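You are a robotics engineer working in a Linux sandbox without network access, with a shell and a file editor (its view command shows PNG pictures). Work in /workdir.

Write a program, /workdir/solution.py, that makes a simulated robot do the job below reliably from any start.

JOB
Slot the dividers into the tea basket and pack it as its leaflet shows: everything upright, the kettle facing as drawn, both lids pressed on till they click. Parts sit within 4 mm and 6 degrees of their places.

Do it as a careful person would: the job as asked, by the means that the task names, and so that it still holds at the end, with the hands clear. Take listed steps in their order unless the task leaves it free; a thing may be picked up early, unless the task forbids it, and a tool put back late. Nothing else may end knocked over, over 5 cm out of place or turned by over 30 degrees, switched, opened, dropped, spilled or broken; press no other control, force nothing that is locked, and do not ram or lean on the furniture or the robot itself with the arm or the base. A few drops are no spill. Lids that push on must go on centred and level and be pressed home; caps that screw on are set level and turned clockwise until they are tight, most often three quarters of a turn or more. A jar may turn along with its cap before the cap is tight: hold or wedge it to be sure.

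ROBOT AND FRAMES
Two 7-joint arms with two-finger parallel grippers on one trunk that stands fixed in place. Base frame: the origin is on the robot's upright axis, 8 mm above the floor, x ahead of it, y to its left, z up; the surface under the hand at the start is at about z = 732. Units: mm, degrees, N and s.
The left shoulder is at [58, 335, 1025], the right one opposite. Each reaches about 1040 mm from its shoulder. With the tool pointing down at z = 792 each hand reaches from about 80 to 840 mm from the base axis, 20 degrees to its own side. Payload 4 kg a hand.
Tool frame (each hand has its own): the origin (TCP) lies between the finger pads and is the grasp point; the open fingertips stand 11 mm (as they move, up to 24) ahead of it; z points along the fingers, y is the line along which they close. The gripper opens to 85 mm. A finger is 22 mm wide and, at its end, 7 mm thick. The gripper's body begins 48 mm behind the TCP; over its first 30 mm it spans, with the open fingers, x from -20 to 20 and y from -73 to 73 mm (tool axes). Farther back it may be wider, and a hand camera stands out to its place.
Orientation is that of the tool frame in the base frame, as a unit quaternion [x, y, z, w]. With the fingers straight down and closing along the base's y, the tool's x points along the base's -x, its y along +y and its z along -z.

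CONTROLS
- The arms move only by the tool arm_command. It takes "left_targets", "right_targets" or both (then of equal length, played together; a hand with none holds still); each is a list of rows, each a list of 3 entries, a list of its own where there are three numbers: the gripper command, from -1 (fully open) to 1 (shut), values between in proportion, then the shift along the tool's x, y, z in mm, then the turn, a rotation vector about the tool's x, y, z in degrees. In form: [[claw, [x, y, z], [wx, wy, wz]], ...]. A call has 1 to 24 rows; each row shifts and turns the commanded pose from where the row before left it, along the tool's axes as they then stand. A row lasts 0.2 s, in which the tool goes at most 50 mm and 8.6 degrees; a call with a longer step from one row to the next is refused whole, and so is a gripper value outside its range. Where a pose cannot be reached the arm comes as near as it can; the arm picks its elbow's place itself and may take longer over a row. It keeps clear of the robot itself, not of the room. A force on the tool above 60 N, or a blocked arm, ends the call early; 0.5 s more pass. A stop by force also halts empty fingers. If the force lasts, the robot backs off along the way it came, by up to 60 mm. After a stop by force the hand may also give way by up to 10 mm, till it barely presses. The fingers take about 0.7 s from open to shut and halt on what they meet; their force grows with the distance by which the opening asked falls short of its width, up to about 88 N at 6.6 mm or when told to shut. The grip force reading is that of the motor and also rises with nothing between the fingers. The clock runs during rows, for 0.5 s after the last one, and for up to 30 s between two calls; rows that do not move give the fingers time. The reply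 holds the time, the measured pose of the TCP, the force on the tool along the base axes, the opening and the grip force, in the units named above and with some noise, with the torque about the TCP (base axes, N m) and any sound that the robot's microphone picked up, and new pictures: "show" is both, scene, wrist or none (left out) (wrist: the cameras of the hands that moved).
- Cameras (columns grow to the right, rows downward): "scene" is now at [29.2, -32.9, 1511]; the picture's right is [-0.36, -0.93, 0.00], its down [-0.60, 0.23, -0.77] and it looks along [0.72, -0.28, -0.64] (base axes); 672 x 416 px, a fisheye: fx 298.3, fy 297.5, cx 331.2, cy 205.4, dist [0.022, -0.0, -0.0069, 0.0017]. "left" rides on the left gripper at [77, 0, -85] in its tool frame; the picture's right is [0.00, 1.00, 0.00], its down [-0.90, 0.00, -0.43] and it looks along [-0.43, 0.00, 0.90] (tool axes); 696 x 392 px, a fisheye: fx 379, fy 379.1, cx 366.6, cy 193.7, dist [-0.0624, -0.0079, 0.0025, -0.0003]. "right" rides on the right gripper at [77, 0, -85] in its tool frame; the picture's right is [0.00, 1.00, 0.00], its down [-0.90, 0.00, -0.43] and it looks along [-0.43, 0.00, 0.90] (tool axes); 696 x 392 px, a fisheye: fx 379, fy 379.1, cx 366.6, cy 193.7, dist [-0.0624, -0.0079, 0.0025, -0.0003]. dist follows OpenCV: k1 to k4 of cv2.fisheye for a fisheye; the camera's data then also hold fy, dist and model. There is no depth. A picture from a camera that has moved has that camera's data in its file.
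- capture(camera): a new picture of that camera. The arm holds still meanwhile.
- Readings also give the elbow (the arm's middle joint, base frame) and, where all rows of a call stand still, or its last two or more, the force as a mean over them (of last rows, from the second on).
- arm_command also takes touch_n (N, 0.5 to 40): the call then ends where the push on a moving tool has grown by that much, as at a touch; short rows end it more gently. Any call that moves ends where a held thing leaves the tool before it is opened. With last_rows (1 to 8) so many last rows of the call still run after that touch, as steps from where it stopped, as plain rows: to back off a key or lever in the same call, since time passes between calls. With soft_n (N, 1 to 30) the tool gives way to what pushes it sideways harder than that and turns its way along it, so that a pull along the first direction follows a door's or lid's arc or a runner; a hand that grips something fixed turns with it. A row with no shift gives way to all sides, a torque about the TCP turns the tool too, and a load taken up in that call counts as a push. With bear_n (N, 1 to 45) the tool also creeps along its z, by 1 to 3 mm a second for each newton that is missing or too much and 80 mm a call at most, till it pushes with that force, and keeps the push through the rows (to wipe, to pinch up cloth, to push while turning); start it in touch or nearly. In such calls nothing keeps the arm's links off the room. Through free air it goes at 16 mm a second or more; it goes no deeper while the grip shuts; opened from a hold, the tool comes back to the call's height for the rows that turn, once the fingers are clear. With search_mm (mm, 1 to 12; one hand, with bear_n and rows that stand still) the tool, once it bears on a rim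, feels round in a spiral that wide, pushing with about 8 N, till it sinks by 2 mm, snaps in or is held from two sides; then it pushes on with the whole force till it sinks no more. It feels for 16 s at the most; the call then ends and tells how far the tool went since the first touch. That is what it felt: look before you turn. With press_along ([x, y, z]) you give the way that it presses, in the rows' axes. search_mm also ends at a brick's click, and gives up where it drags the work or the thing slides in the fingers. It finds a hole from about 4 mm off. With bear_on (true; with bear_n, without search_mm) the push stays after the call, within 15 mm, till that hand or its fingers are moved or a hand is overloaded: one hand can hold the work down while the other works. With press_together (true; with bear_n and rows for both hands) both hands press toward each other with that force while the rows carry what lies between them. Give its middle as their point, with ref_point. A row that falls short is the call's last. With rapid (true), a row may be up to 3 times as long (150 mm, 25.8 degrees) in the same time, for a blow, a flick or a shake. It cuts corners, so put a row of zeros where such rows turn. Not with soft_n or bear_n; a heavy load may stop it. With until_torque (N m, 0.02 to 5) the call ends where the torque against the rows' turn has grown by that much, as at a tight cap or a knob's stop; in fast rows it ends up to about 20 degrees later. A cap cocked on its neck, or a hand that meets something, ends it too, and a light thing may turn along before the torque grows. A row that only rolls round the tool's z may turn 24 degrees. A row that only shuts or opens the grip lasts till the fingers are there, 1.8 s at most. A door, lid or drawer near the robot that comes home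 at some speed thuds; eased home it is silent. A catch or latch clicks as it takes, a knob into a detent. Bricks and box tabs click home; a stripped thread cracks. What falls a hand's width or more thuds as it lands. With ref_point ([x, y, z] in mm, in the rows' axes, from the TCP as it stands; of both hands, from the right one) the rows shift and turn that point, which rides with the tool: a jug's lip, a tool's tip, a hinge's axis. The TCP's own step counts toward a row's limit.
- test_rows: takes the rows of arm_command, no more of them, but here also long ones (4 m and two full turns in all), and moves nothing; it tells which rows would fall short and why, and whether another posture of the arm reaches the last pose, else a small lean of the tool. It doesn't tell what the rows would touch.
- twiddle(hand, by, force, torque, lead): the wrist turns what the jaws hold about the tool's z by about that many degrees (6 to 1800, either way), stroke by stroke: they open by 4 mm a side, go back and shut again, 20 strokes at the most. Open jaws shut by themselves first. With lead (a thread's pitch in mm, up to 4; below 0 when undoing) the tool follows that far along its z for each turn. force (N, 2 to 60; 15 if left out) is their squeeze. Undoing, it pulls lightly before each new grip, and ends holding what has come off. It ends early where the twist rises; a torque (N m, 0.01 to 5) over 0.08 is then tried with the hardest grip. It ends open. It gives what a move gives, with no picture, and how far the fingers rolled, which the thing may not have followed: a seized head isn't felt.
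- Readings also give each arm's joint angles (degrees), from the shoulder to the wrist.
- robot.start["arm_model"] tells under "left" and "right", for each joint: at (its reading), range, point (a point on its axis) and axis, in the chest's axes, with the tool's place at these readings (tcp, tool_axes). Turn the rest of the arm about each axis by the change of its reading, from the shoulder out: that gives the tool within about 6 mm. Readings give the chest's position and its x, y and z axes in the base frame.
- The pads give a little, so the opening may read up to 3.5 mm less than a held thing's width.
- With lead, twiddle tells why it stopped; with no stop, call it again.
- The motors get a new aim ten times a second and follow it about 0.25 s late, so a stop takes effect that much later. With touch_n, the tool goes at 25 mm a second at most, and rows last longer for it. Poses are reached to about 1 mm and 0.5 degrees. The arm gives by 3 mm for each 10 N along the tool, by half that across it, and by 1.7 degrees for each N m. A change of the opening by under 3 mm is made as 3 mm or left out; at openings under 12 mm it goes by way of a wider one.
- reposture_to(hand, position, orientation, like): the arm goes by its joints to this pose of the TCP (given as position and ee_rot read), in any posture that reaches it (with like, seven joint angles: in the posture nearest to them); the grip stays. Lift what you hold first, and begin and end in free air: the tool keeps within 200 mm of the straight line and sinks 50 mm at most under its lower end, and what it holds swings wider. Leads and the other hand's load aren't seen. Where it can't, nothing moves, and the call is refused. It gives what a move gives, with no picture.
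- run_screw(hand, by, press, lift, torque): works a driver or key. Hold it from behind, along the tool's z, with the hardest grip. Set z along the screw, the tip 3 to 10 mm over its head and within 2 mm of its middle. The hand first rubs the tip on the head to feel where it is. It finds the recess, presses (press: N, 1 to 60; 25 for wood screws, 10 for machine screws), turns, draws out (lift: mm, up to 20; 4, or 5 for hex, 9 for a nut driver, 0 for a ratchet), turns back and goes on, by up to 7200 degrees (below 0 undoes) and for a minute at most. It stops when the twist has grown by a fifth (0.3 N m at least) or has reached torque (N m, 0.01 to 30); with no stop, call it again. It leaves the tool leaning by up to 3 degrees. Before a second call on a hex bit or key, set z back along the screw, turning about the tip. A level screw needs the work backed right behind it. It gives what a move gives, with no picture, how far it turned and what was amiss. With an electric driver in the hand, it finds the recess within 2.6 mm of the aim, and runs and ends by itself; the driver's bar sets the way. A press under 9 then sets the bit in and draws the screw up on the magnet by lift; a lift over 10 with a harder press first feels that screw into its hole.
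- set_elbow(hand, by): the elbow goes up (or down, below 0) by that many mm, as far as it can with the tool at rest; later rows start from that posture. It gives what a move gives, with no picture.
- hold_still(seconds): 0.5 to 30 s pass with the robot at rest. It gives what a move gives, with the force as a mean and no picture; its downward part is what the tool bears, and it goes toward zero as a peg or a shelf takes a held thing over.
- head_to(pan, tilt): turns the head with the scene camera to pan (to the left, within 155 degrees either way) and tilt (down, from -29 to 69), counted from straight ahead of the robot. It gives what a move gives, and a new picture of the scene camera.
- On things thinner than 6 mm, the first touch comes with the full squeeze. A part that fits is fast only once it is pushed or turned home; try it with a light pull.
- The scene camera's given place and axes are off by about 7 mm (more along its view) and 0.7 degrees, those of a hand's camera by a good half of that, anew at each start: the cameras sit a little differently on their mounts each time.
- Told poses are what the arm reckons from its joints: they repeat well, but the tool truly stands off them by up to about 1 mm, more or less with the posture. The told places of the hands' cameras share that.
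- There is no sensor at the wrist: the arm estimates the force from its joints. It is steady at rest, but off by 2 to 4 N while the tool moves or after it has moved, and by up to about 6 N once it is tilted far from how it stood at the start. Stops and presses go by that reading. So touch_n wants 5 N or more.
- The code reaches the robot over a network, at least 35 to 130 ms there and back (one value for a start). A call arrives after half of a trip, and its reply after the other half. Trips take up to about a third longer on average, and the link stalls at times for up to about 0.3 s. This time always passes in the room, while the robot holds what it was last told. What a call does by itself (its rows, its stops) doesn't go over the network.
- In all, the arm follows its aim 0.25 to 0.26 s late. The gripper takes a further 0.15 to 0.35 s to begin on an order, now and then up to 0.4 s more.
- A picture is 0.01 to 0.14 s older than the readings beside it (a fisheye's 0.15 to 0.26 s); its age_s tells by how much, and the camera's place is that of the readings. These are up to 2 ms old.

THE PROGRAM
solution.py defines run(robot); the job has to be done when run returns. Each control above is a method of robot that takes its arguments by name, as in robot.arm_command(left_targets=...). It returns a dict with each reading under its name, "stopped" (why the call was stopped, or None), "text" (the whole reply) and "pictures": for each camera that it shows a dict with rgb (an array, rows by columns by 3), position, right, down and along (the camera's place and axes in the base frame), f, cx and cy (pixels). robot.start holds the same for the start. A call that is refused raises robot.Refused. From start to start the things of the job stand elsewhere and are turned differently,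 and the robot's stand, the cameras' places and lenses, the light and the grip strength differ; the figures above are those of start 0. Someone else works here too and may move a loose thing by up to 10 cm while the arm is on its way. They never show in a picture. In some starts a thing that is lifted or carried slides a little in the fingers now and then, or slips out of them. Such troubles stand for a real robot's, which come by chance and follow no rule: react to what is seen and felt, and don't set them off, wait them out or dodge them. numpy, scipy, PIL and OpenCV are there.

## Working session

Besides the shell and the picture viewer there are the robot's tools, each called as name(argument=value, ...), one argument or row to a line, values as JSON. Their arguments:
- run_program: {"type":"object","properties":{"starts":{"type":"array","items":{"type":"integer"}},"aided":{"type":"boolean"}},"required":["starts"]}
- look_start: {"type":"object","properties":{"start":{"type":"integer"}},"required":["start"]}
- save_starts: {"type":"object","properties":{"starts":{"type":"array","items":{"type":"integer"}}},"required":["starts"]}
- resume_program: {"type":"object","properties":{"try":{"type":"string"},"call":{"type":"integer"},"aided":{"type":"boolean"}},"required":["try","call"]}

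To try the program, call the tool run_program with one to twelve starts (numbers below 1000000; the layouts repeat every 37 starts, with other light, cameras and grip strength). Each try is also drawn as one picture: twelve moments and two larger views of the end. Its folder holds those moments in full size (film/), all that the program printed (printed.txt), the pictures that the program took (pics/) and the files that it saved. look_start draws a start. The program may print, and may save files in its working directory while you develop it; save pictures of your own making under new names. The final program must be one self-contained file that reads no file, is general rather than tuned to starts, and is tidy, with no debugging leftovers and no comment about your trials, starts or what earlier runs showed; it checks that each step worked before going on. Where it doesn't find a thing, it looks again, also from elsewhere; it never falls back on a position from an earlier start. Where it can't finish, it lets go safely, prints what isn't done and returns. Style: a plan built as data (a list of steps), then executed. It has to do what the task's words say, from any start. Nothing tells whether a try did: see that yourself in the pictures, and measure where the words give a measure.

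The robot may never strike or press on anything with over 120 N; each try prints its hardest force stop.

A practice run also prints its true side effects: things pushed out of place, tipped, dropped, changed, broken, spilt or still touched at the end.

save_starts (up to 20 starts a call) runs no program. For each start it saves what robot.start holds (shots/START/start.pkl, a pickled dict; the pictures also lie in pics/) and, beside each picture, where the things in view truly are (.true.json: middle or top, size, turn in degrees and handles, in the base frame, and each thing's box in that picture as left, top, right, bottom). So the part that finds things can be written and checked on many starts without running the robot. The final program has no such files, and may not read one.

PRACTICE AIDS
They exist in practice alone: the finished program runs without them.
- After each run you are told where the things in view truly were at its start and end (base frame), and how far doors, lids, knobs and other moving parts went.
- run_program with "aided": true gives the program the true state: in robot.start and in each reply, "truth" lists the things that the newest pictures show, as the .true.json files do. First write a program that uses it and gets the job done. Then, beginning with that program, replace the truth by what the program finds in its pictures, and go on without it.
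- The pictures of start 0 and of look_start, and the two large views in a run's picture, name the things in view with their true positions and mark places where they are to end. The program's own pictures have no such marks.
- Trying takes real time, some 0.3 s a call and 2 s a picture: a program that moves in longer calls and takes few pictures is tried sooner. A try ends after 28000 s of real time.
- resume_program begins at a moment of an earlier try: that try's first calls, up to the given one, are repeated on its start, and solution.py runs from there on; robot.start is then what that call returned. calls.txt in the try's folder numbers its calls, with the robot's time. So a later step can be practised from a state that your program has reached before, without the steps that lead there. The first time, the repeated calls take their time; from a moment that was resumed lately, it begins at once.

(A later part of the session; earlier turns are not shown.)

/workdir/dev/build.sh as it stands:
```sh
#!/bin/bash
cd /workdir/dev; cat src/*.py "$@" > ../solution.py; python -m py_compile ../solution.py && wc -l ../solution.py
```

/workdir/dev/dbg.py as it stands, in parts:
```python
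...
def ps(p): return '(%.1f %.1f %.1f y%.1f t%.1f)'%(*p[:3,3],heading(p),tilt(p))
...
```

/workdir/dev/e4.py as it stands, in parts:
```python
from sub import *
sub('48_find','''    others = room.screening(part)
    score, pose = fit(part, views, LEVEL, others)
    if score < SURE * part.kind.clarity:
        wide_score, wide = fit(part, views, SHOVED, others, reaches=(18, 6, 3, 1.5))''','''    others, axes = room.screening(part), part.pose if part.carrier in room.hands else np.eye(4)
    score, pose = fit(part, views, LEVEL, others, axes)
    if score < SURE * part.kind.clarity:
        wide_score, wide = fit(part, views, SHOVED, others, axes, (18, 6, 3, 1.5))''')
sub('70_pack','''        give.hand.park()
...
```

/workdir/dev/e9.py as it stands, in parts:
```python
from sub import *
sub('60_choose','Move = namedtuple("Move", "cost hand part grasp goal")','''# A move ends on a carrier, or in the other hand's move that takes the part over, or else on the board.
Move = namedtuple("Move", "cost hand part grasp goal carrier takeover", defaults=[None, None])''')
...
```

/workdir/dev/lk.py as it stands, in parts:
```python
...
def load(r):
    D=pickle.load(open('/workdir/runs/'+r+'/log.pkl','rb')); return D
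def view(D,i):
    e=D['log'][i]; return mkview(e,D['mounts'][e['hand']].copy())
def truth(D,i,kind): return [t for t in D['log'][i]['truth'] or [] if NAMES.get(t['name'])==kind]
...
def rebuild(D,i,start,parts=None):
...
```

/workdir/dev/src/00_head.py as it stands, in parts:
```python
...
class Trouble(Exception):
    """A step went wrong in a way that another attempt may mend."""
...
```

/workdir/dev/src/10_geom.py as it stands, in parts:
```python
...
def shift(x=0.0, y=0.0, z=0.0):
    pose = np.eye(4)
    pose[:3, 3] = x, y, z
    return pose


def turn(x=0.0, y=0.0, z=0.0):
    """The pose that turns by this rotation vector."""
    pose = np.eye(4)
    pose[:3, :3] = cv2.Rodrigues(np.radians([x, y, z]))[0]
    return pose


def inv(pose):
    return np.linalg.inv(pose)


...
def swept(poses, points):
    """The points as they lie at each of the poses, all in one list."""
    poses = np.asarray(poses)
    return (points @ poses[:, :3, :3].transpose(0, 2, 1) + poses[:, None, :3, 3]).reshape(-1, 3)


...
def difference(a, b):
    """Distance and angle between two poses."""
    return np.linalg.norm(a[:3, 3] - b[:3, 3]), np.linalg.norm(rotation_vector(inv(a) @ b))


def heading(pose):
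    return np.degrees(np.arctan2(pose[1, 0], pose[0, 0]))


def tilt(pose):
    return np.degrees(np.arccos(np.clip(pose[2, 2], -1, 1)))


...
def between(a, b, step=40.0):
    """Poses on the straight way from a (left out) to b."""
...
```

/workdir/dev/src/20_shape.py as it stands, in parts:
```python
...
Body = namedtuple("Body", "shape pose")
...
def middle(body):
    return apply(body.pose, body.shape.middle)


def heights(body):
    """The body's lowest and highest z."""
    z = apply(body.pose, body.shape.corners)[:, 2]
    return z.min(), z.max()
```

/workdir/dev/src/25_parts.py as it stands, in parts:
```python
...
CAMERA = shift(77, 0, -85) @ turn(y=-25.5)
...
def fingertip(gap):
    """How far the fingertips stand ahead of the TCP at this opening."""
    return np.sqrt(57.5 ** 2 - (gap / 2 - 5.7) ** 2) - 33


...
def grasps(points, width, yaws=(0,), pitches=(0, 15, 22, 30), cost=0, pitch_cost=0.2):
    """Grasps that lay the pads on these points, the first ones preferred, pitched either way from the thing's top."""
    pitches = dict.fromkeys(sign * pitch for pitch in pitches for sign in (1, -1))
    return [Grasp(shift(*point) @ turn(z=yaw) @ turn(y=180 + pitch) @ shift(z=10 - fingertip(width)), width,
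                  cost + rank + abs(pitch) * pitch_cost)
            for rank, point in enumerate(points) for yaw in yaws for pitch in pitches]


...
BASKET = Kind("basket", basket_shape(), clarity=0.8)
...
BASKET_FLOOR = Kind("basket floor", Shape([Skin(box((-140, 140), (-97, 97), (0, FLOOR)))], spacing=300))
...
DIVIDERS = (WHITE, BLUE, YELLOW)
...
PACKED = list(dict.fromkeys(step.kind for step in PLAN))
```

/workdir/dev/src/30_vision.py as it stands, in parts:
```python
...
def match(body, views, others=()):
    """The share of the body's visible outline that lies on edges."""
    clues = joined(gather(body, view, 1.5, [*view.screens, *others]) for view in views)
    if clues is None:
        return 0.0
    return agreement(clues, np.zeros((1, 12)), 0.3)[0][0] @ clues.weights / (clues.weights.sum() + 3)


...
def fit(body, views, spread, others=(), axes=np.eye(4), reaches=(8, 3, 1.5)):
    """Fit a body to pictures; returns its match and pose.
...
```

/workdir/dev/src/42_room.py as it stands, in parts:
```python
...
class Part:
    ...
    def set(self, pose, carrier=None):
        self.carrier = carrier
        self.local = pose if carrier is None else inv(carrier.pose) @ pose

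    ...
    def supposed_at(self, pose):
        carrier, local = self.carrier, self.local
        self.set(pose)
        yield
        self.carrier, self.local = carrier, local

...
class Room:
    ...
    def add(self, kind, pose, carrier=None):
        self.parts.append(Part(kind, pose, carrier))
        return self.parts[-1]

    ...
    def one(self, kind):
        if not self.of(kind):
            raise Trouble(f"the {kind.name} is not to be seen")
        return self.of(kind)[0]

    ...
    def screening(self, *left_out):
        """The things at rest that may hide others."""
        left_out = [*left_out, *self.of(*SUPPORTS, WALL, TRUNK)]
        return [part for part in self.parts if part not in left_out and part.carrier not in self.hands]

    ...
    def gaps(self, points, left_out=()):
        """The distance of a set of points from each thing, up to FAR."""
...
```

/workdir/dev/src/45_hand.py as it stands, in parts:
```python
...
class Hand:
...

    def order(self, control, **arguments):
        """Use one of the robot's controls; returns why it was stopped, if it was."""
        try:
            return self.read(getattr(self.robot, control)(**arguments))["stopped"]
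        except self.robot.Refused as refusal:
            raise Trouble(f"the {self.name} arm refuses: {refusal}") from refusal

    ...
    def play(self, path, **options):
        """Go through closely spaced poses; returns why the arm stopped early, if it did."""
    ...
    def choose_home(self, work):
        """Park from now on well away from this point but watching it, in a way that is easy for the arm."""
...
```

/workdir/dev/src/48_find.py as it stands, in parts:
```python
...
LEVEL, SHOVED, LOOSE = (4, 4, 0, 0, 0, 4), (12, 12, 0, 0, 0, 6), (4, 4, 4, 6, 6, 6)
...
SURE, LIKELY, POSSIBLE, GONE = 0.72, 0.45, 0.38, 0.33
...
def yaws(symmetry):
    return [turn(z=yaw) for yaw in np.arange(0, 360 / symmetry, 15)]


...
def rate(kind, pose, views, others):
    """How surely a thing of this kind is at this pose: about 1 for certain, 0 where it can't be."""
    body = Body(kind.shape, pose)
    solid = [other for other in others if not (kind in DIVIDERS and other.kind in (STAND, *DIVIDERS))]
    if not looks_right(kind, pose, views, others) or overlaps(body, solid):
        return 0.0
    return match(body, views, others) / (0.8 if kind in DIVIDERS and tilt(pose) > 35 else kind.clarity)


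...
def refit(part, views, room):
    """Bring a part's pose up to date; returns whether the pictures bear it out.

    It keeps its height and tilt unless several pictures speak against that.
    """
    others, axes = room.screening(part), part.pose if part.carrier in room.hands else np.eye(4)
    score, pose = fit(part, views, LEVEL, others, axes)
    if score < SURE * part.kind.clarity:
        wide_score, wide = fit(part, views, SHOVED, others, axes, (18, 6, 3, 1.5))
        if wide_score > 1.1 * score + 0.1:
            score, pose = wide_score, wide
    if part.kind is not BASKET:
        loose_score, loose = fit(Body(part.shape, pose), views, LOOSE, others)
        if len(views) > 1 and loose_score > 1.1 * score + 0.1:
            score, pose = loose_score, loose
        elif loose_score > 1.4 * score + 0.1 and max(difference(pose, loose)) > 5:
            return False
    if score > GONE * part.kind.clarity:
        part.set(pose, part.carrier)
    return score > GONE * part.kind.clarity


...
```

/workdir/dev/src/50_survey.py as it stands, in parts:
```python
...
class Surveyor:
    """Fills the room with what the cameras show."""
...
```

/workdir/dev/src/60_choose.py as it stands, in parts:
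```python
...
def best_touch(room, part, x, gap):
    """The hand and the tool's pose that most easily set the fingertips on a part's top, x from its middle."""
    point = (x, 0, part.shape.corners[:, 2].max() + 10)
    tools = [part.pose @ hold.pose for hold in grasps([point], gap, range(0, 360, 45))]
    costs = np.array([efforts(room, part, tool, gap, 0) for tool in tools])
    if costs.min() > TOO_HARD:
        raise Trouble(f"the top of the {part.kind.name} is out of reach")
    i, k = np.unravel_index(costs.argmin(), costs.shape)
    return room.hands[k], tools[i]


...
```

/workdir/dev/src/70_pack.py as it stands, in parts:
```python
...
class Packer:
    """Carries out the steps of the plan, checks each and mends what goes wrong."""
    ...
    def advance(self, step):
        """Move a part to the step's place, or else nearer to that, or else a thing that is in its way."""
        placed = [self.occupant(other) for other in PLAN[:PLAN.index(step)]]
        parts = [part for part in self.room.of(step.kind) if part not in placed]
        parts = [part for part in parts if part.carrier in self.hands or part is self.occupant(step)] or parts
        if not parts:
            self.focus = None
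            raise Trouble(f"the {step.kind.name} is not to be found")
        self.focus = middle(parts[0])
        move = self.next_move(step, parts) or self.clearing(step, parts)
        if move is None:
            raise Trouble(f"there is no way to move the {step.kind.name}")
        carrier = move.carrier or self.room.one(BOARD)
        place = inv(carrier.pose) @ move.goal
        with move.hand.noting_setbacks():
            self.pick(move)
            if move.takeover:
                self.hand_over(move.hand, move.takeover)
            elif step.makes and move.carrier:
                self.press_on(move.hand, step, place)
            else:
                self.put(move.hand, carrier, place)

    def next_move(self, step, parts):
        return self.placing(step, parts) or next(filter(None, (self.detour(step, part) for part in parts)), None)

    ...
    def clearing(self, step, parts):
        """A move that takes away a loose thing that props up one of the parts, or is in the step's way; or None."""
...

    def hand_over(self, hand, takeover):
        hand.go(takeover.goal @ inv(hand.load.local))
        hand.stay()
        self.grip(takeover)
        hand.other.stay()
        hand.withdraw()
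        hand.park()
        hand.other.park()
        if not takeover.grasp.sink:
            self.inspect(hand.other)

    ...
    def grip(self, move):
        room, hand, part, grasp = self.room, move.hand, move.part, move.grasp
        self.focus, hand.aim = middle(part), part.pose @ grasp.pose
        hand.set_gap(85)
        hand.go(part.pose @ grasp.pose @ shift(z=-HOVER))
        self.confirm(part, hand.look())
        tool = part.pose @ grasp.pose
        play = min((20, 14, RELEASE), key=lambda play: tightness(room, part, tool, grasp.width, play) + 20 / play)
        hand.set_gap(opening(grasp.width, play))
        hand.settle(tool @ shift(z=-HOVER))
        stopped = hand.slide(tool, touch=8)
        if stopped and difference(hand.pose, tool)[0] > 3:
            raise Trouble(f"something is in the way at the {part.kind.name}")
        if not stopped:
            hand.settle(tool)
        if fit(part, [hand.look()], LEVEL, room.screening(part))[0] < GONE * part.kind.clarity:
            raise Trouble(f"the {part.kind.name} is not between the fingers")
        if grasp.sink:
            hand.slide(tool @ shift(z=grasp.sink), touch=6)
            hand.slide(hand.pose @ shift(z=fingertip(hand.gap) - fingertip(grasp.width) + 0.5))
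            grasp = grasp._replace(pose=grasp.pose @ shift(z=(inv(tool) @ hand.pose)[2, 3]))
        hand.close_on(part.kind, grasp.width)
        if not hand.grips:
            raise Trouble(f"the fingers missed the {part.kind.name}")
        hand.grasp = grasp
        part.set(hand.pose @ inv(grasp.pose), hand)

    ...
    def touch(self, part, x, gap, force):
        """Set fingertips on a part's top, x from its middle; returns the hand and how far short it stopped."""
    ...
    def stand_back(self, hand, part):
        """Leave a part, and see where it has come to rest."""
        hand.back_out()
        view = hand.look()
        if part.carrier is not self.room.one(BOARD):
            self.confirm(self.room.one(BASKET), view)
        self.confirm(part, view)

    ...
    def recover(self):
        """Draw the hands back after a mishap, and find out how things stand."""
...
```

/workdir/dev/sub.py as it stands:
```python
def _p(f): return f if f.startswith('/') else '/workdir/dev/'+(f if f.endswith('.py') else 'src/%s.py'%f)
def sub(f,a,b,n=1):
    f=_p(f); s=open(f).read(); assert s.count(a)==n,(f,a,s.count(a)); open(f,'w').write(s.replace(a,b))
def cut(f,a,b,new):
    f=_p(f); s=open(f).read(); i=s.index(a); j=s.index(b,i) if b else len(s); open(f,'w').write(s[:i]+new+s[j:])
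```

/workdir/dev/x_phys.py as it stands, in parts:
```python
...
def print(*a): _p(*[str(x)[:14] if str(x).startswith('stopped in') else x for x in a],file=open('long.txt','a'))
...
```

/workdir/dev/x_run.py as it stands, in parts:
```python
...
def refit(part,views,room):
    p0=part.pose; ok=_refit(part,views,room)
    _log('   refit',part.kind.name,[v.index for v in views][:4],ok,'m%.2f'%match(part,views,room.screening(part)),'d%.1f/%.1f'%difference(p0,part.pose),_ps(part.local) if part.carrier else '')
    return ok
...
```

```bash
cd /workdir/dev; cat x_drop.py; ./build.sh x_run.py x_drop.py
```

```text
_PDROP={'divider':0.8,'other':0.45}; _dropped=set(); _rng=[None]
_pick=Packer.pick
def _pick2(self,move):
    had=move.hand.load; _pick(self,move); hand,part=move.hand,move.part
    if _rng[0] is None: _rng[0]=np.random.default_rng(int(abs(hand.pose[0,3]*1000)))
    rng=_rng[0]; key=len(self.undone(PLAN))
    if had or key in _dropped: return
    _dropped.add(key)
    if rng.random()>_PDROP['divider' if part.kind in DIVIDERS else 'other']: return
    k=int(rng.choice([0,0,1,2,3,4,5])); goal=shift(z=70)@move.goal@inv(part.local)
    if k: hand.play(list(hand.arm.forward(hand.way_to(goal))[0][:k]))
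    hand.slide(shift(*rng.normal(0,5,2))@hand.pose@turn(y=rng.normal(0,5)))
    c=hand.claw; _log('DROP',part.kind.name,k,_ps(part.pose)); _SHORT.append('c%d DROP %s'%(_CALLS[0],part.kind.name[:8])); hand.set_gap(hand.gap+(12 if hand.gap<12 else 5)); hand.claw=c; hand.rest(2)
    raise Trouble('dropped')
Packer.pick=_pick2
2211 ../solution.py
```

```bash
cd /workdir/dev; sed -i "s/'other':0.45/'other':0.7/; s/k=int(rng.choice(\[0,0,1,2,3,4,5\]))/k=0/; s/rng.normal(0,5,2)/rng.normal(0,2,2)/; s/rng.normal(0,5)/rng.normal(0,2)/" x_drop.py; ./build.sh x_run.py x_drop.py
```

```text
2211 ../solution.py
```

run_program(
  starts=[1,2,4,7,9],
  aided=true,
)

```text
start 1: the program ran to its end; ended at 870 s after 531 calls; force stops 0; side effects: none; picture: runs/034_start1/film.png
truly, at the start (base frame, mm): purple tea basket middle [547.0, 26.0, 778.0], turned -77.0 degrees; short yellow divider middle [414.0, 434.0, 778.0], turned 13.0 degrees; notched blue divider middle [422.0, 401.0, 778.0], turned 13.0 degrees; short yellow divider middle [430.0, 368.0, 778.0], turned 13.0 degrees; plain white divider middle [438.0, 335.0, 778.0], turned 13.0 degrees; small travel kettle middle [514.0, 268.0, 811.0], turned -77.0 degrees; small tea glass middle [690.0, -170.0, 792.0], turned 5.0 degrees; small fluted cup middle [611.0, -231.0, 783.0], turned 12.0 degrees; small tea glass middle [701.0, -292.0, 792.0], turned 103.0 degrees; small fluted cup middle [613.0, -342.0, 783.0], turned 44.0 degrees; square sugar tub middle [441.0, -209.0, 780.0], turned -67.0 degrees; blue tissue pack middle [381.0, -8.0, 790.0], turned -12.0 degrees; black kettle lid middle [364.0, 213.0, 766.0], turned 103.0 degrees; pink tub lid middle [472.0, -326.0, 757.0],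 turned 13.0 degrees; divider stand middle [426.0, 384.0, 759.0], turned -77.0 degrees; wooden packing board middle [510.0, 32.0, 745.0], turned -77.0 degrees
truly, at the end (base frame, mm): purple tea basket middle [547.0, 27.0, 778.0], turned -76.0 degrees; short yellow divider middle [404.0, 478.0, 742.0], turned 16.0 degrees; notched blue divider middle [563.0, -39.0, 776.0], turned -166.0 degrees; short yellow divider middle [595.0, -31.0, 776.0], turned 104.0 degrees; plain white divider middle [546.0, 32.0, 776.0], turned 14.0 degrees; small travel kettle middle [514.0, 268.0, 811.0], turned -77.0 degrees; small tea glass middle [690.0, -170.0, 792.0], turned 5.0 degrees; small fluted cup middle [611.0, -231.0, 783.0], turned 12.0 degrees; small tea glass middle [701.0, -292.0, 792.0], turned 103.0 degrees; small fluted cup middle [613.0, -342.0, 783.0], turned 44.0 degrees; square sugar tub middle [441.0, -209.0, 780.0], turned -67.0 degrees; blue tissue pack middle [381.0, -8.0, 790.0], turned -12.0 degrees; black kettle lid middle [364.0, 213.0, 766.0], turned 103.0 degrees; pink tub lid middle [472.0, -326.0, 757.0], turned 13.0 degrees; divider stand middle [425.0, 385.0, 759.0], turned -77.0 degrees; chrome thumb nut middle [477.0, 564.0, 749.0], turned 102.0 degrees
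Setback: dropped.
Setback: dropped.
Setback: dropped.
Setback: there is no way to move the yellow divider.
Setback: there is no way to move the yellow divider.
Setback: there is no way to move the yellow divider.
Setback: there is no way to move the yellow divider.
Setback: there is no way to move the yellow divider.
Setback: there is no way to move the yellow divider.
Setback: there is no way to move the yellow divider.
Setback: there is no way to move the yellow divider.
Setback: there is no way to move the yellow divider.
Setback: there is no way to move the yellow divider.
Stopped: there is no way to move the yellow divider.
Not done: yellow divider, cup, cup, sugar tub, pink lid, tissue pack, glass, glass, kettle, kettle lid.
calls 531 t1004 c87 DROP white di; c157 DROP blue div; c204 handover; c232 handover; c298 DROP yellow d; c366 there is no way to move the yellow divider; c382 there is no way to move the yellow divider; c399 there is no way to move the yellow divider; c417 there is no way to move the yellow divider; c436 there is no way to move the yellow divider; c453 there is no way to move the yellow divider; c472 there is no way to move the yellow divider; c489 there is no way to move the yellow divider; c508 there is no way to move the yellow divider 18

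start 2: the program ran to its end; ended at 1652 s after 1149 calls; force stops 0; side effects: none; picture: runs/034_start2/film.png
truly, at the start (base frame, mm): purple tea basket middle [510.0, -15.0, 781.0], turned -81.0 degrees; short yellow divider middle [409.0, 402.0, 781.0], turned 9.0 degrees; notched blue divider middle [414.0, 369.0, 781.0], turned 9.0 degrees; short yellow divider middle [419.0, 335.0, 781.0], turned 9.0 degrees; plain white divider middle [424.0, 302.0, 781.0], turned 9.0 degrees; small travel kettle middle [496.0, 229.0, 814.0], turned -81.0 degrees; small tea glass middle [638.0, -215.0, 795.0], turned 90.0 degrees; small fluted cup middle [513.0, -238.0, 786.0], turned 63.0 degrees; small tea glass middle [638.0, -344.0, 795.0], turned 99.0 degrees; small fluted cup middle [557.0, -327.0, 786.0], turned -70.0 degrees; square sugar tub middle [374.0, -286.0, 783.0], turned -111.0 degrees; blue tissue pack middle [303.0, 128.0, 793.0], turned -33.0 degrees; black kettle lid middle [327.0, -22.0, 769.0], turned -66.0 degrees; pink tub lid middle [621.0, -443.0, 755.0], turned 158.0 degrees; wooden packing board middle [473.0, -6.0, 748.0], turned -81.0 degrees; tea basket leaflet middle [807.0, -106.0, 876.0], turned -84.0 degrees
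truly, at the end (base frame, mm): purple tea basket middle [510.0, -15.0, 781.0], turned -80.0 degrees; short yellow divider middle [490.0, -88.0, 779.0], turned 99.0 degrees; notched blue divider middle [522.0, -82.0, 779.0], turned 10.0 degrees; short yellow divider middle [554.0, -77.0, 779.0], turned -80.0 degrees; plain white divider middle [509.0, -10.0, 779.0], turned 10.0 degrees; small travel kettle middle [497.0, 58.0, 818.0], turned -80.0 degrees; small tea glass middle [593.0, -106.0, 799.0], turned -67.0 degrees; small fluted cup middle [516.0, -46.0, 790.0], turned 60.0 degrees; small tea glass middle [581.0, -34.0, 799.0], turned 106.0 degrees; small fluted cup middle [529.0, -118.0, 790.0], turned -145.0 degrees; square sugar tub middle [451.0, -57.0, 787.0], turned -80.0 degrees; blue tissue pack middle [463.0, -130.0, 797.0], turned -80.0 degrees; black kettle lid middle [513.0, 61.0, 886.0], turned -64.0 degrees; pink tub lid middle [451.0, -57.0, 816.0], turned -169.0 degrees; divider stand middle [416.0, 358.0, 762.0], turned -80.0 degrees; chrome thumb nut middle [482.0, 537.0, 752.0], turned 96.0 degrees
Setback: dropped.
Setback: dropped.
Setback: the blue divider is not where it was.
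Setback: dropped.
Setback: dropped.
Setback: dropped.
Setback: the pink lid is not between the fingers.
Setback: dropped.
Setback: dropped.
The basket is packed.
calls 1149 t1913 c141 DROP white di; c211 DROP blue div; c258 handover; c267 the blue divider is not where it was; c282 handover; c309 handover; c377 DROP yellow d; c468 DROP yellow d; c517 handover; c619 DROP cup; c721 the pink lid is not between the fingers; c838 DROP glass; c1036 DROP kettle 20

start 4: the program ran to its end; ended at 1593 s after 1114 calls; force stops 0; side effects: none; picture: runs/034_start4/film.png
truly, at the start (base frame, mm): purple tea basket middle [587.0, 8.0, 784.0], turned -74.0 degrees; short yellow divider middle [432.0, 408.0, 783.0], turned 16.0 degrees; notched blue divider middle [442.0, 376.0, 783.0], turned 16.0 degrees; short yellow divider middle [452.0, 343.0, 783.0], turned 16.0 degrees; plain white divider middle [461.0, 311.0, 783.0], turned 16.0 degrees; small travel kettle middle [541.0, 248.0, 816.0], turned -74.0 degrees; small tea glass middle [727.0, -201.0, 798.0], turned 106.0 degrees; small fluted cup middle [655.0, -245.0, 788.0], turned 147.0 degrees; small tea glass middle [744.0, -326.0, 798.0], turned 74.0 degrees; small fluted cup middle [661.0, -330.0, 788.0], turned 106.0 degrees; square sugar tub middle [546.0, -270.0, 785.0], turned -161.0 degrees; blue tissue pack middle [471.0, -116.0, 795.0], turned 30.0 degrees; black kettle lid middle [392.0, 112.0, 771.0], turned -167.0 degrees; pink tub lid middle [578.0, -370.0, 762.0], turned 90.0 degrees; wooden packing board middle [549.0, 12.0, 750.0], turned -74.0 degrees; divider stand middle [447.0, 360.0, 764.0], turned -74.0 degrees
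truly, at the end (base frame, mm): purple tea basket middle [588.0, 10.0, 784.0], turned -73.0 degrees; short yellow divider middle [639.0, -46.0, 781.0], turned 107.0 degrees; notched blue divider middle [608.0, -56.0, 781.0], turned 17.0 degrees; short yellow divider middle [576.0, -65.0, 781.0], turned 107.0 degrees; plain white divider middle [586.0, 14.0, 781.0], turned 17.0 degrees; small travel kettle middle [566.0, 78.0, 820.0], turned -73.0 degrees; small tea glass middle [681.0, -71.0, 802.0], turned -104.0 degrees; small fluted cup middle [597.0, -20.0, 792.0], turned 170.0 degrees; small tea glass middle [660.0, -1.0, 802.0], turned 48.0 degrees; small fluted cup middle [618.0, -91.0, 792.0], turned 39.0 degrees; square sugar tub middle [534.0, -39.0, 789.0], turned -163.0 degrees; blue tissue pack middle [555.0, -110.0, 799.0], turned 107.0 degrees; black kettle lid middle [581.0, 83.0, 889.0], turned -167.0 degrees; pink tub lid middle [534.0, -39.0, 818.0], turned 17.0 degrees; divider stand middle [448.0, 354.0, 764.0], turned -73.0 degrees; chrome thumb nut middle [504.0, 528.0, 754.0], turned 103.0 degrees
Setback: dropped.
Setback: dropped.
Setback: dropped.
Setback: dropped.
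Setback: dropped.
Setback: dropped.
Setback: dropped.
Setback: the glass did not come up.
Setback: dropped.
Setback: dropped.
The basket is packed.
calls 1114 t2103 c121 DROP blue div; c167 handover; c194 handover; c337 DROP cup; c404 DROP cup; c470 DROP sugar tu; c541 DROP pink lid; c656 DROP tissue p; c727 DROP glass; c770 the glass did not come up; c836 DROP glass; c1007 DROP kettle 21

start 7: the program ran to its end; ended at 652 s after 419 calls; force stops 0; side effects: none; picture: runs/034_start7/film.png
truly, at the start (base frame, mm): purple tea basket middle [550.0, 13.0, 779.0], turned -90.0 degrees; short yellow divider middle [515.0, 441.0, 778.0], turned 0.0 degrees; notched blue divider middle [515.0, 407.0, 778.0], turned 0.0 degrees; short yellow divider middle [515.0, 373.0, 778.0], turned 0.0 degrees; plain white divider middle [515.0, 339.0, 778.0], turned 0.0 degrees; small travel kettle middle [574.0, 256.0, 811.0], turned -90.0 degrees; small tea glass middle [625.0, -227.0, 793.0], turned 90.0 degrees; small fluted cup middle [525.0, -227.0, 783.0], turned 90.0 degrees; small tea glass middle [621.0, -306.0, 793.0], turned -155.0 degrees; small fluted cup middle [568.0, -399.0, 783.0], turned -178.0 degrees; square sugar tub middle [449.0, -237.0, 780.0], turned 104.0 degrees; blue tissue pack middle [389.0, -153.0, 790.0], turned -132.0 degrees; black kettle lid middle [365.0, 247.0, 766.0], turned -62.0 degrees; pink tub lid middle [392.0, -391.0, 757.0], turned -45.0 degrees; wooden packing board middle [515.0, 28.0, 745.0], turned -90.0 degrees; divider stand middle [515.0, 390.0, 759.0], turned -90.0 degrees
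truly, at the end (base frame, mm): purple tea basket middle [550.0, 13.0, 779.0], turned -90.0 degrees; short yellow divider middle [515.0, 442.0, 778.0], turned 0.0 degrees; notched blue divider middle [515.0, 408.0, 778.0], turned 0.0 degrees; short yellow divider middle [515.0, 374.0, 778.0], turned 0.0 degrees; plain white divider middle [515.0, 322.0, 778.0], turned 0.0 degrees; small travel kettle middle [501.0, 251.0, 811.0], turned -90.0 degrees; small tea glass middle [625.0, -227.0, 793.0], turned 90.0 degrees; small fluted cup middle [525.0, -227.0, 783.0], turned 90.0 degrees; small tea glass middle [621.0, -306.0, 793.0], turned -155.0 degrees; small fluted cup middle [568.0, -399.0, 783.0], turned -178.0 degrees; square sugar tub middle [449.0, -237.0, 780.0], turned 104.0 degrees; blue tissue pack middle [389.0, -153.0, 790.0], turned -132.0 degrees; black kettle lid middle [365.0, 247.0, 766.0], turned -62.0 degrees; pink tub lid middle [392.0, -391.0, 757.0], turned -45.0 degrees; divider stand middle [515.0, 391.0, 759.0], turned -90.0 degrees; chrome thumb nut middle [618.0, 532.0, 749.0], turned 87.0 degrees
Setback: dropped.
Setback: the fingers missed the white divider.
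Setback: the fingers missed the white divider.
Setback: the fingers missed the white divider.
Setback: the fingers missed the white divider.
Setback: the fingers missed the white divider.
Setback: the fingers missed the white divider.
Setback: the fingers missed the white divider.
Setback: the fingers missed the white divider.
Setback: the fingers missed the white divider.
Stopped: the fingers missed the white divider.
Not done: white divider, blue divider, yellow divider, yellow divider, cup, cup, sugar tub, pink lid, tissue pack, glass, glass, kettle, kettle lid.
calls 419 t703 c93 DROP white di; c140 the fingers missed the white divider; c175 the fingers missed the white divider; c207 the fingers missed the white divider; c240 the fingers missed the white divider; c275 the fingers missed the white divider; c310 the fingers missed the white divider; c346 the fingers missed the white divider; c380 the fingers missed the white divider; c413 the fingers missed the white divider 11

start 9: the program ran to its end; ended at 766 s after 486 calls; force stops 0; side effects: none; picture: runs/034_start9/film.png
truly, at the start (base frame, mm): purple tea basket middle [574.0, -15.0, 787.0], turned -81.0 degrees; short yellow divider middle [473.0, 402.0, 786.0], turned 9.0 degrees; notched blue divider middle [479.0, 368.0, 786.0], turned 9.0 degrees; short yellow divider middle [484.0, 335.0, 786.0], turned 9.0 degrees; plain white divider middle [489.0, 301.0, 786.0], turned 9.0 degrees; small travel kettle middle [560.0, 228.0, 819.0], turned -81.0 degrees; small tea glass middle [686.0, -241.0, 801.0], turned 99.0 degrees; small fluted cup middle [587.0, -256.0, 791.0], turned 99.0 degrees; small tea glass middle [694.0, -398.0, 801.0], turned -75.0 degrees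; small fluted cup middle [691.0, -320.0, 791.0], turned 25.0 degrees; square sugar tub middle [375.0, -166.0, 783.0], turned -132.0 degrees; blue tissue pack middle [549.0, -373.0, 798.0], turned 36.0 degrees; black kettle lid middle [348.0, 203.0, 774.0], turned 103.0 degrees; pink tub lid middle [445.0, -410.0, 765.0], turned 135.0 degrees; divider stand middle [481.0, 352.0, 767.0], turned -81.0 degrees; wooden packing board middle [538.0, -6.0, 753.0], turned -81.0 degrees
truly, at the end (base frame, mm): purple tea basket middle [574.0, -15.0, 787.0], turned -81.0 degrees; short yellow divider middle [482.0, 417.0, 786.0], turned 19.0 degrees; notched blue divider middle [483.0, 382.0, 786.0], turned 19.0 degrees; short yellow divider middle [472.0, 344.0, 786.0], turned 19.0 degrees; plain white divider middle [538.0, 323.0, 776.0], turned 8.0 degrees; small travel kettle middle [565.0, 226.0, 819.0], turned -78.0 degrees; small tea glass middle [686.0, -241.0, 801.0], turned 99.0 degrees; small fluted cup middle [587.0, -256.0, 791.0], turned 99.0 degrees; small tea glass middle [694.0, -398.0, 801.0], turned -75.0 degrees; small fluted cup middle [691.0, -320.0, 791.0], turned 25.0 degrees; square sugar tub middle [375.0, -166.0, 783.0], turned -132.0 degrees; blue tissue pack middle [549.0, -373.0, 798.0], turned 36.0 degrees; black kettle lid middle [344.0, 211.0, 774.0], turned 104.0 degrees; pink tub lid middle [445.0, -410.0, 765.0], turned 135.0 degrees; divider stand middle [472.0, 360.0, 767.0], turned -71.0 degrees; chrome thumb nut middle [542.0, 500.0, 757.0], turned 97.0 degrees
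Setback: dropped.
Setback: the white divider is not where it was.
Setback: the white divider is not where it was.
Setback: the white divider is not where it was.
Setback: the white divider is not where it was.
Setback: the white divider is not where it was.
Setback: the white divider is not where it was.
Setback: the white divider is not where it was.
Setback: the white divider is not where it was.
Setback: the white divider is not where it was.
Stopped: the white divider is not where it was.
Not done: white divider, blue divider, yellow divider, yellow divider, cup, cup, sugar tub, pink lid, tissue pack, glass, glass, kettle, kettle lid.
calls 486 t1107 c81 DROP white di; c130 handover; c141 the white divider is not where it was; c157 handover; c167 the white divider is not where it was; c183 handover; c193 the white divider is not where it was; c209 handover; c220 the white divider is not where it was; c236 handover; c247 the white divider is not where it was; c263 handover; c276 the white divider is not where it was; c292 handover 21
```

```bash
cd /workdir/dev; echo == 1; grep -A14 'c298 RECOVER\|c30[0-9] RECOVER' ../runs/034_start1/long.txt | grep -v 'refit.*True' | cut -c1-150 | head; grep -E '^c3[3-9]' ../runs/034_start1/long.txt | grep -E 'yellow' | cut -c1-150 | head -14; echo == 7; grep -E 'white|slide stop' ../runs/034_start7/long.txt | sed -n '8,30p' | cut -c1-175; echo == 9; grep -E 'white|slide stop' ../runs/034_start9/long.txt | sed -n '8,34p' | cut -c1-175
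```

```text
== 1
c300 RECOVER
c319    seek yellow divider 3 0.00 0.23 0.00
c319    seek yellow divider 10260 0.82 0.70 0.60 0.72 0.51 0.42 0.28 0.50 0.52 0.31 0.03 0.06
c331    seek yellow divider 1 0.86
c331   add yellow divider (410.7 457.1 742.5 y-163.9 t90.0)
c331   examine yellow divider 0.82 (410.7 457.0 742.5 y-164.0 t90.0) True 52
c331 STEP yellow divider t749
c331  pick left cost 3.8 (429.8 368.5 756.4 y13.4 t7.7) tool (460.4 369.4 802.5 y13.4 t172.3) -> (588.2 -2.1 801.2 y103.8 t180.0)
c344    gap 2.8 grip 70
c331    seek yellow divider 1 0.86
c331   add yellow divider (410.7 457.1 742.5 y-163.9 t90.0)
c331   examine yellow divider 0.82 (410.7 457.0 742.5 y-164.0 t90.0) True 52
c331 STEP yellow divider t749
c336    refit yellow divider [53] True m0.82 d0.4/0.0 
c366    refit yellow divider [58] True m0.82 d0.3/0.1 (68.5 33.0 4.0 y-179.9 t0.0)
c366 STEP yellow divider t800
c366 TROUBLE advance there is no way to move the yellow divider
c382    refit yellow divider [59, 60, 61] True m0.67 d0.1/0.1 
c382 STEP yellow divider t821
c382 TROUBLE advance there is no way to move the yellow divider
c399    refit yellow divider [62, 63, 64] True m0.71 d0.3/0.1 
c399 STEP yellow divider t842
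c399 TROUBLE advance there is no way to move the yellow divider
== 7
c124    seek white divider 1 0.66
c124   add white divider (555.2 454.0 765.7 y0.4 t20.5)
c124   examine white divider 0.85 (554.9 448.5 774.6 y-8.3 t26.4) True 21
c124 STEP white divider t393
c130    refit white divider [22] True m0.48 d0.6/0.4 
c140 TROUBLE grip the fingers missed the white divider
c159    refit white divider [24, 25, 26] True m0.27 d2.7/0.8 
c159 STEP white divider t431
c165    refit white divider [27] True m0.40 d2.7/0.7 
c175 TROUBLE grip the fingers missed the white divider
c192    refit white divider [29, 30, 31] True m0.25 d2.6/0.6 
c192 STEP white divider t467
c198    refit white divider [32] True m0.42 d2.0/0.6 
c207 TROUBLE grip the fingers missed the white divider
c224    refit white divider [34, 35, 36] True m0.27 d2.6/0.6 
c224 STEP white divider t500
c230    refit white divider [37] True m0.45 d2.2/0.7 
c240 TROUBLE grip the fingers missed the white divider
c257    refit white divider [39, 40, 41] True m0.26 d2.4/0.6 
c257 STEP white divider t534
c265    refit white divider [42] True m0.47 d1.9/0.9 
c275 TROUBLE grip the fingers missed the white divider
c294    refit white divider [44, 45, 46] True m0.30 d0.6/0.1 
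== 9
c112    seek white divider 1 1.03
c112   add white divider (488.4 299.3 775.8 y-171.0 t58.0)
c112   examine white divider 1.03 (488.5 299.2 776.0 y-171.1 t58.8) True 24
c112 STEP white divider t371
c118    refit white divider [25] True m0.86 d0.6/0.1 
c141    refit white divider [27] False m0.07 d0.0/0.0 (-84.2 -21.9 16.2 y-0.0 t90.0)
c141 TROUBLE grip the white divider is not where it was
c157 STEP white divider t456
c167    refit white divider [31] False m0.06 d0.0/0.0 (-84.2 -21.9 16.2 y-0.0 t90.0)
c167 TROUBLE grip the white divider is not where it was
c183 STEP white divider t515
c193    refit white divider [35] False m0.06 d0.0/0.0 (-84.2 -21.9 16.2 y-0.0 t90.0)
c193 TROUBLE grip the white divider is not where it was
c209 STEP white divider t574
c220    refit white divider [39] False m0.07 d0.0/0.0 (-84.2 -21.9 16.2 y-0.0 t90.0)
c220 TROUBLE grip the white divider is not where it was
c236 STEP white divider t635
c247    refit white divider [43] False m0.06 d0.0/0.0 (-84.2 -21.9 16.2 y-0.0 t90.0)
c247 TROUBLE grip the white divider is not where it was
c263 STEP white divider t695
c276    refit white divider [47] False m0.06 d0.0/0.0 (-84.2 -21.9 16.2 y-0.0 t90.0)
c276 TROUBLE grip the white divider is not where it was
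c292 STEP white divider t754
c302    refit white divider [51] False m0.06 d0.0/0.0 (-84.2 -21.9 16.2 y-0.0 t90.0)
c302 TROUBLE grip the white divider is not where it was
c318 STEP white divider t812
c329    refit white divider [55] False m0.07 d0.0/0.0 (-84.2 -21.9 16.2 y-0.0 t90.0)
```

```bash
cd /workdir/dev; cat pv.py | head -20; python pv.py 034_start7 16 17 21 22 white >/dev/null 2>&1; cp ../v/a.png ../v/b.png; python pv.py 034_start9 25 26 27 28 white > /dev/null 2>&1; python - <<'E'
import cv2,numpy as np
a,b=cv2.imread('/workdir/v/b.png'),cv2.imread('/workdir/v/a.png'); im=np.vstack([a,b]); cv2.imwrite('/workdir/v/a.png',cv2.resize(im,None,fx=1200/im.shape[1],fy=1200/im.shape[1],interpolation=cv2.INTER_AREA))
E
sed -n '/c9[0-9] DROP/,/c124 STEP/p' ../runs/034_start7/long.txt | cut -c1-130; sed -n '/c112 STEP/,/c141 TROUBLE/p' ../runs/034_start9/long.txt | cut -c1-170
```

```text
"""pv.py RUN idx.. : whole pictures with all believed parts overlaid lightly (-n: none); prints truth of KIND=.. if given"""
from lk import *
a=sys.argv[2:]; kinds=[x for x in a if not x.isdigit() and x!='-n']; D=load(sys.argv[1]); ims=[]
for i in map(int,filter(str.isdigit,a)):
    e=D['log'][i]; v=view(D,i); im=cv2.imdecode(e['png'],1)
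    for n,p,h in e['parts']:
        if n in kinds and '-n' not in a:
            for x,y in v.edges_of(Body(KINDS[n].shape,p),v.screens).pixels: im[int(y+.5),int(x+.5)]=(0,0,255) if h else (0,255,0)
    print(i,'c%d'%e['call'],e['hand'],ps(e['tool']))
    for k in kinds:
        print('   ',k,[(np.round(t['centre'],1).tolist(),t['yaw'],t['tilt']) for t in truth(D,i,k.replace('shut ',''))],'| own',[(middle(Body(KINDS[n].shape,p)).round(1).tolist(),round(heading(p),1),round(tilt(p),1)) for n,p,h in e['parts'] if n==k])
    ims.append(label(im,str(i)))
cv2.imwrite('/workdir/v/a.png',montage(ims,2,1))
c93 DROP white divider 0 (517.4 340.6 814.8 y0.2 t0.2)
c95 TROUBLE advance dropped
c95 RECOVER
c113    refit basket [16, 17, 18] True m0.64 d0.6/0.0 
c113    refit kettle lid [16, 17, 18] True m0.43 d0.6/0.1 
c113    refit blue divider [16, 17, 18] True m0.68 d0.4/0.0 
c113    refit kettle [16, 17, 18] False m0.03 d0.0/0.0 
c113    refit yellow divider [16, 17, 18] True m0.79 d0.5/0.1 
c113    refit yellow divider [16, 17, 18] True m0.67 d0.1/0.1 
c113    seek white divider 3 0.44 0.04
c113    seek kettle 912 1.05 0.84 0.80 0.80 0.80 0.79
c113   add kettle (516.6 250.5 749.6 y-89.5 t0.0)
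c113    seek white divider 10260 0.84 0.84 0.84 0.72 0.72 0.71 0.71 0.85 0.54 0.49 0.57 0.36
c124    seek white divider 1 0.66
c124   add white divider (555.2 454.0 765.7 y0.4 t20.5)
c124   examine white divider 0.85 (554.9 448.5 774.6 y-8.3 t26.4) True 21
c124 STEP white divider t393
c112 STEP white divider t371
c112  pick left cost 6.9 (488.4 299.3 775.8 y-171.0 t58.0) tool (404.1 292.5 806.9 y-171.0 t148.0) -> (542.2 16.8 959.5 y0.0 t135.0)
c118    refit white divider [25] True m0.86 d0.6/0.1 
c129    gap 44.0 grip 70
c130 HANDOVER
c132  pick right cost 0.0 (457.6 16.3 927.6 y-0.1 t45.1) tool (417.3 -16.4 960.3 y179.9 t134.9) -> (417.8 -16.8 960.5 y-180.0 t135.0)
c141    refit white divider [27] False m0.07 d0.0/0.0 (-84.2 -21.9 16.2 y-0.0 t90.0)
c141 TROUBLE grip the white divider is not where it was
```

View /workdir/v/a.png

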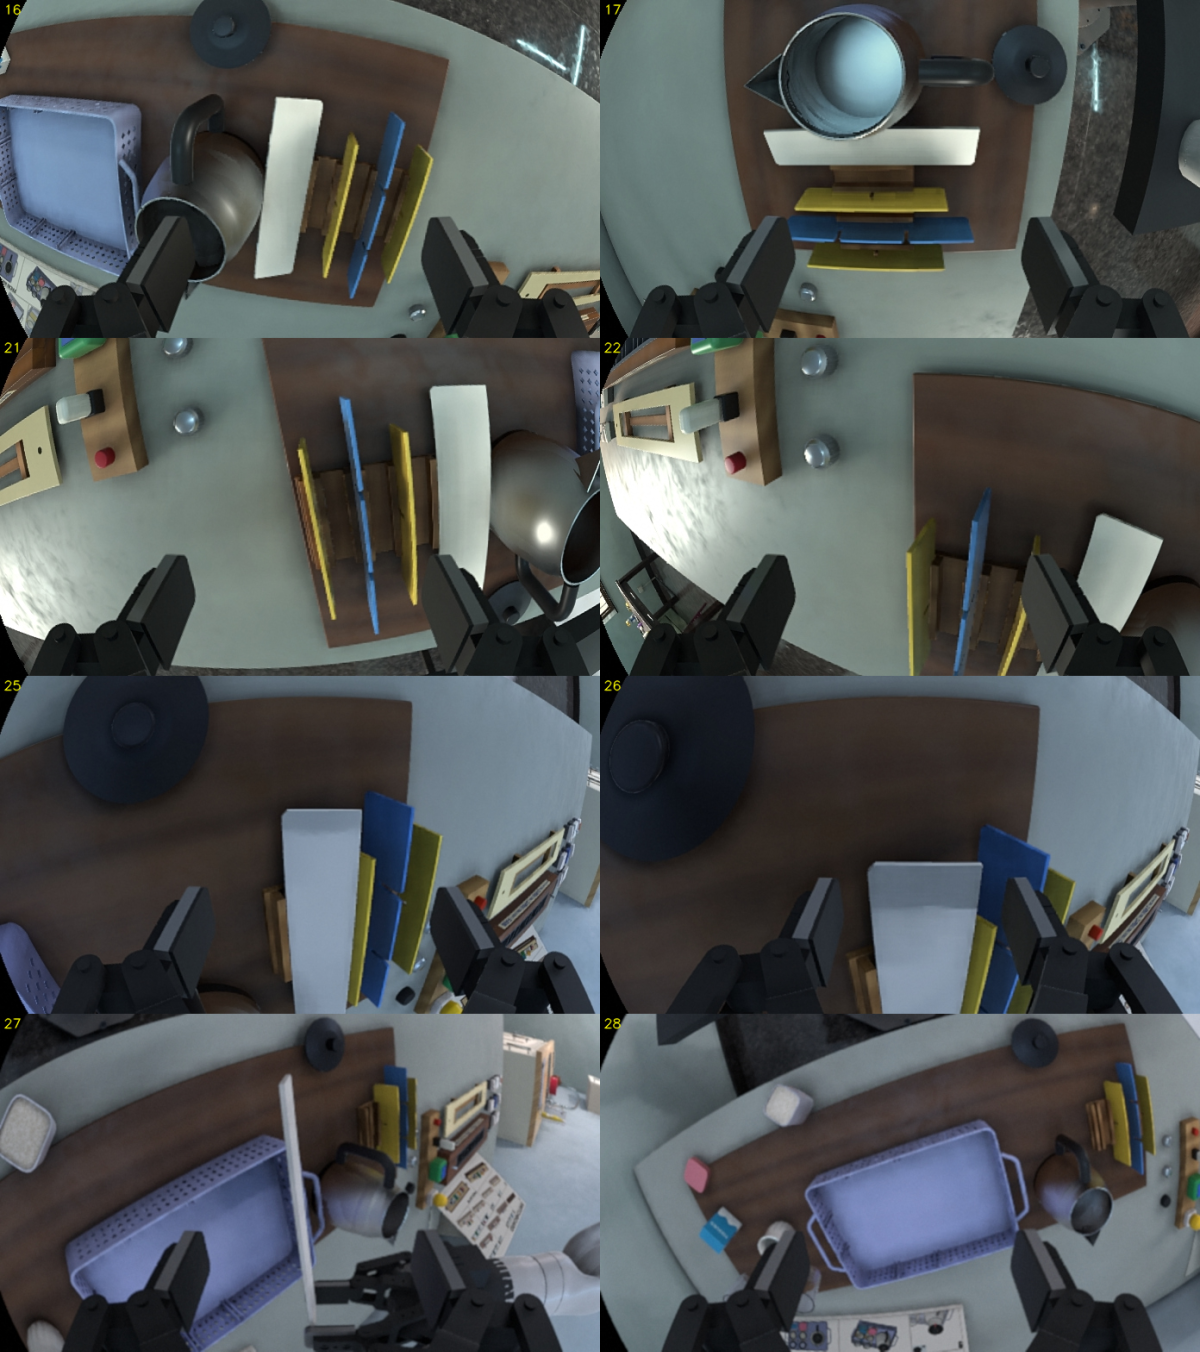

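```bash
cd /workdir/dev; cp -r src old/src_034; cat > t.py <<'E'
from sub import *
sub('48_find','(0.8 if kind in DIVIDERS and tilt(pose) > 35 else kind.clarity)','(0.8 if kind in DIVIDERS and tilt(pose) > 5 else kind.clarity)')
sub('48_find','''    others, axes = room.screening(part), part.pose if part.carrier in room.hands else np.eye(4)
    score, pose = fit(part, views, LEVEL, others, axes)
    if score < SURE * part.kind.clarity:
        wide_score, wide = fit(part, views, SHOVED, others, axes, (18, 6, 3, 1.5))
''','''    others = room.screening(part)
    axes, starts = (part.pose, part.carrier.swings()) if part.carrier in room.hands else (np.eye(4), [part.pose])
    score, pose = fit(part, views, LEVEL, others, axes)
    if score < SURE * part.kind.clarity:
        wide_score, wide = max((fit(Body(part.shape, start), views, SHOVED, others, axes, (18, 6, 3, 1.5))
                                for start in starts), key=lambda found: found[0])
''')
sub('45_hand','''    def order(self, control''','''    def swings(self):
        """Poses to which the load may have turned between the fingertips."""
        tips = self.pose @ shift(z=fingertip(self.gap))
        return [tips @ turn(y=angle) @ inv(tips) @ self.load.pose for angle in range(-30, 31, 5)]

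    def order(self, control''')
sub('60_choose','''    point = (x, 0, part.shape.corners[:, 2].max() + 10)
    tools = [part.pose @ hold.pose for hold in grasps([point], gap, range(0, 360, 45))]
''','''    top = shift(*middle(part)[:2], heights(part)[1]) @ turn(z=heading(part.pose))
    tools = [top @ hold.pose for hold in grasps([(x, 0, 10)], gap, range(0, 360, 45))]
''')
sub('70_pack','''        move = self.next_move(step, parts) or self.clearing(step, parts)
        if move is None:
            raise Trouble(f"there is no way to move the {step.kind.name}")
        carrier =''','''        move = self.next_move(step, parts) or self.clearing(step, parts)
        if move:
            self.carry_out(step, move)
        elif not any(self.drag_clear(step, part) for part in parts if part.kind in DIVIDERS and part.fallen):
            raise Trouble(f"there is no way to move the {step.kind.name}")

    def carry_out(self, step, move):
        carrier =''')
sub('70_pack','''    def hand_over(self''','''    def drag_clear(self, step, part):
        """Drag a flat part under the fingertips to where it can be taken; returns whether there is such a place."""
        for way in (shift(*distance * yaw[:3, 0]) for distance in (20, 40) for yaw in yaws(1)[::3]):
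            passed = swept(between(part.pose, way @ part.pose, 10), part.shape.cloud)
            with part.supposed_at(way @ part.pose):
                helps = self.room.gaps(passed + [0, 0, 3], [part]).min() > 1 and self.next_move(step, [part])
            if helps:
                hand, _ = self.touch(part, 0, 0, 6)
                hand.play(between(hand.pose, way @ hand.pose, 3), bear_n=10)
                part.set(way @ part.pose)
                self.stand_back(hand, part)
                return True
        return False

    def hand_over(self''')
sub('70_pack','''        if not hand.grips:
            raise Trouble(f"the fingers missed''','''        if not hand.grips:
            if part.carrier is None:
                room.parts.remove(part)
            raise Trouble(f"the fingers missed''')
E
python t.py; cat > t.py <<'E'
from lk import *
D=load('034_start9')
for i in (27,31,35):
    e=D['log'][i]; room,h=rebuild(D,i,9); p=h.load; pose=p.pose; g=h.other; g.gap=44
    g.pose=pose@inv(shift(-84.2,-21.9,16.2)@turn(x=-90)); p.set(pose,g); v=view(D,i)
    print(ps(g.pose),refit(p,[v],room),'%.2f'%match(p,[v]),difference(pose,p.pose),middle(p),[t['centre'] for t in truth(D,i,'white divider')])
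E
python t.py
cat > mkres.py <<'E'
"""mkres.py RUN CALL : writes x_res.py = harness that restores the room as believed at that call (for resume_program)"""
from lk import *
D=load(sys.argv[1]); c=int(sys.argv[2]); i=next(i for i,e in enumerate(D['log']) if e['call']>=c); e=D['log'][i]
cam=e['tool']@CAMERA; focus=(cam@shift(z=300))[:3,3]
open('x_res.py','w').write('''

_STATE=%r
def _gb(self):
    room=self.room; room.parts=[]; K={k.name:k for k in list(globals().values()) if isinstance(k,Kind)}
    for n,p in _STATE['parts']: room.add(K[n],np.array(p))
    b=room.one(BASKET)
    for p in room.parts:
        if p is not b and (np.abs((inv(b.pose)@p.pose)[:2,3])<(140,97)).all() and p.kind in (BASKET_FLOOR,*PACKED): p.set(p.pose,b)
    for h in room.hands: h.mount[:]=_STATE['mounts'][h.name]; h.choose_home(middle(b)+[0,0,50]); h.claw=1-min(h.gap,85)/42.5
    self.ready=True; _P[0].focus=np.array(_STATE['focus']); _P[0].recover()
Surveyor.get_bearings=_gb
_work=Packer.work
Packer.work=lambda s,plan:_work(s,plan[:_STATE['steps']])
'''%dict(parts=[(n,p.tolist()) for n,p,h in e['parts'] if not h],mounts={k:m.tolist() for k,m in D['mounts'].items()},focus=focus.tolist(),steps=int(sys.argv[3])))
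E
python mkres.py 034_start1 367 4; ./build.sh x_run.py x_res.py
```

```text
(541.8 12.1 954.6 y-0.1 t135.1) False 0.07 (np.float64(1.31065766209536e-13), np.float64(2.2399098682089775e-15)) [457.59   0.84 943.08] [[457.0, -3.0, 939.0]]
(542.9 14.8 956.6 y0.0 t135.0) True 0.68 (np.float64(12.07585624272387), np.float64(8.58997498379569)) [458.87  -5.21 937.01] [[459.0, -5.0, 937.0]]
(542.3 14.5 956.4 y0.0 t135.0) True 0.69 (np.float64(11.910896764319368), np.float64(8.602522788066562)) [458.67  -5.38 936.94] [[458.0, -5.0, 937.0]]
2235 ../solution.py
```

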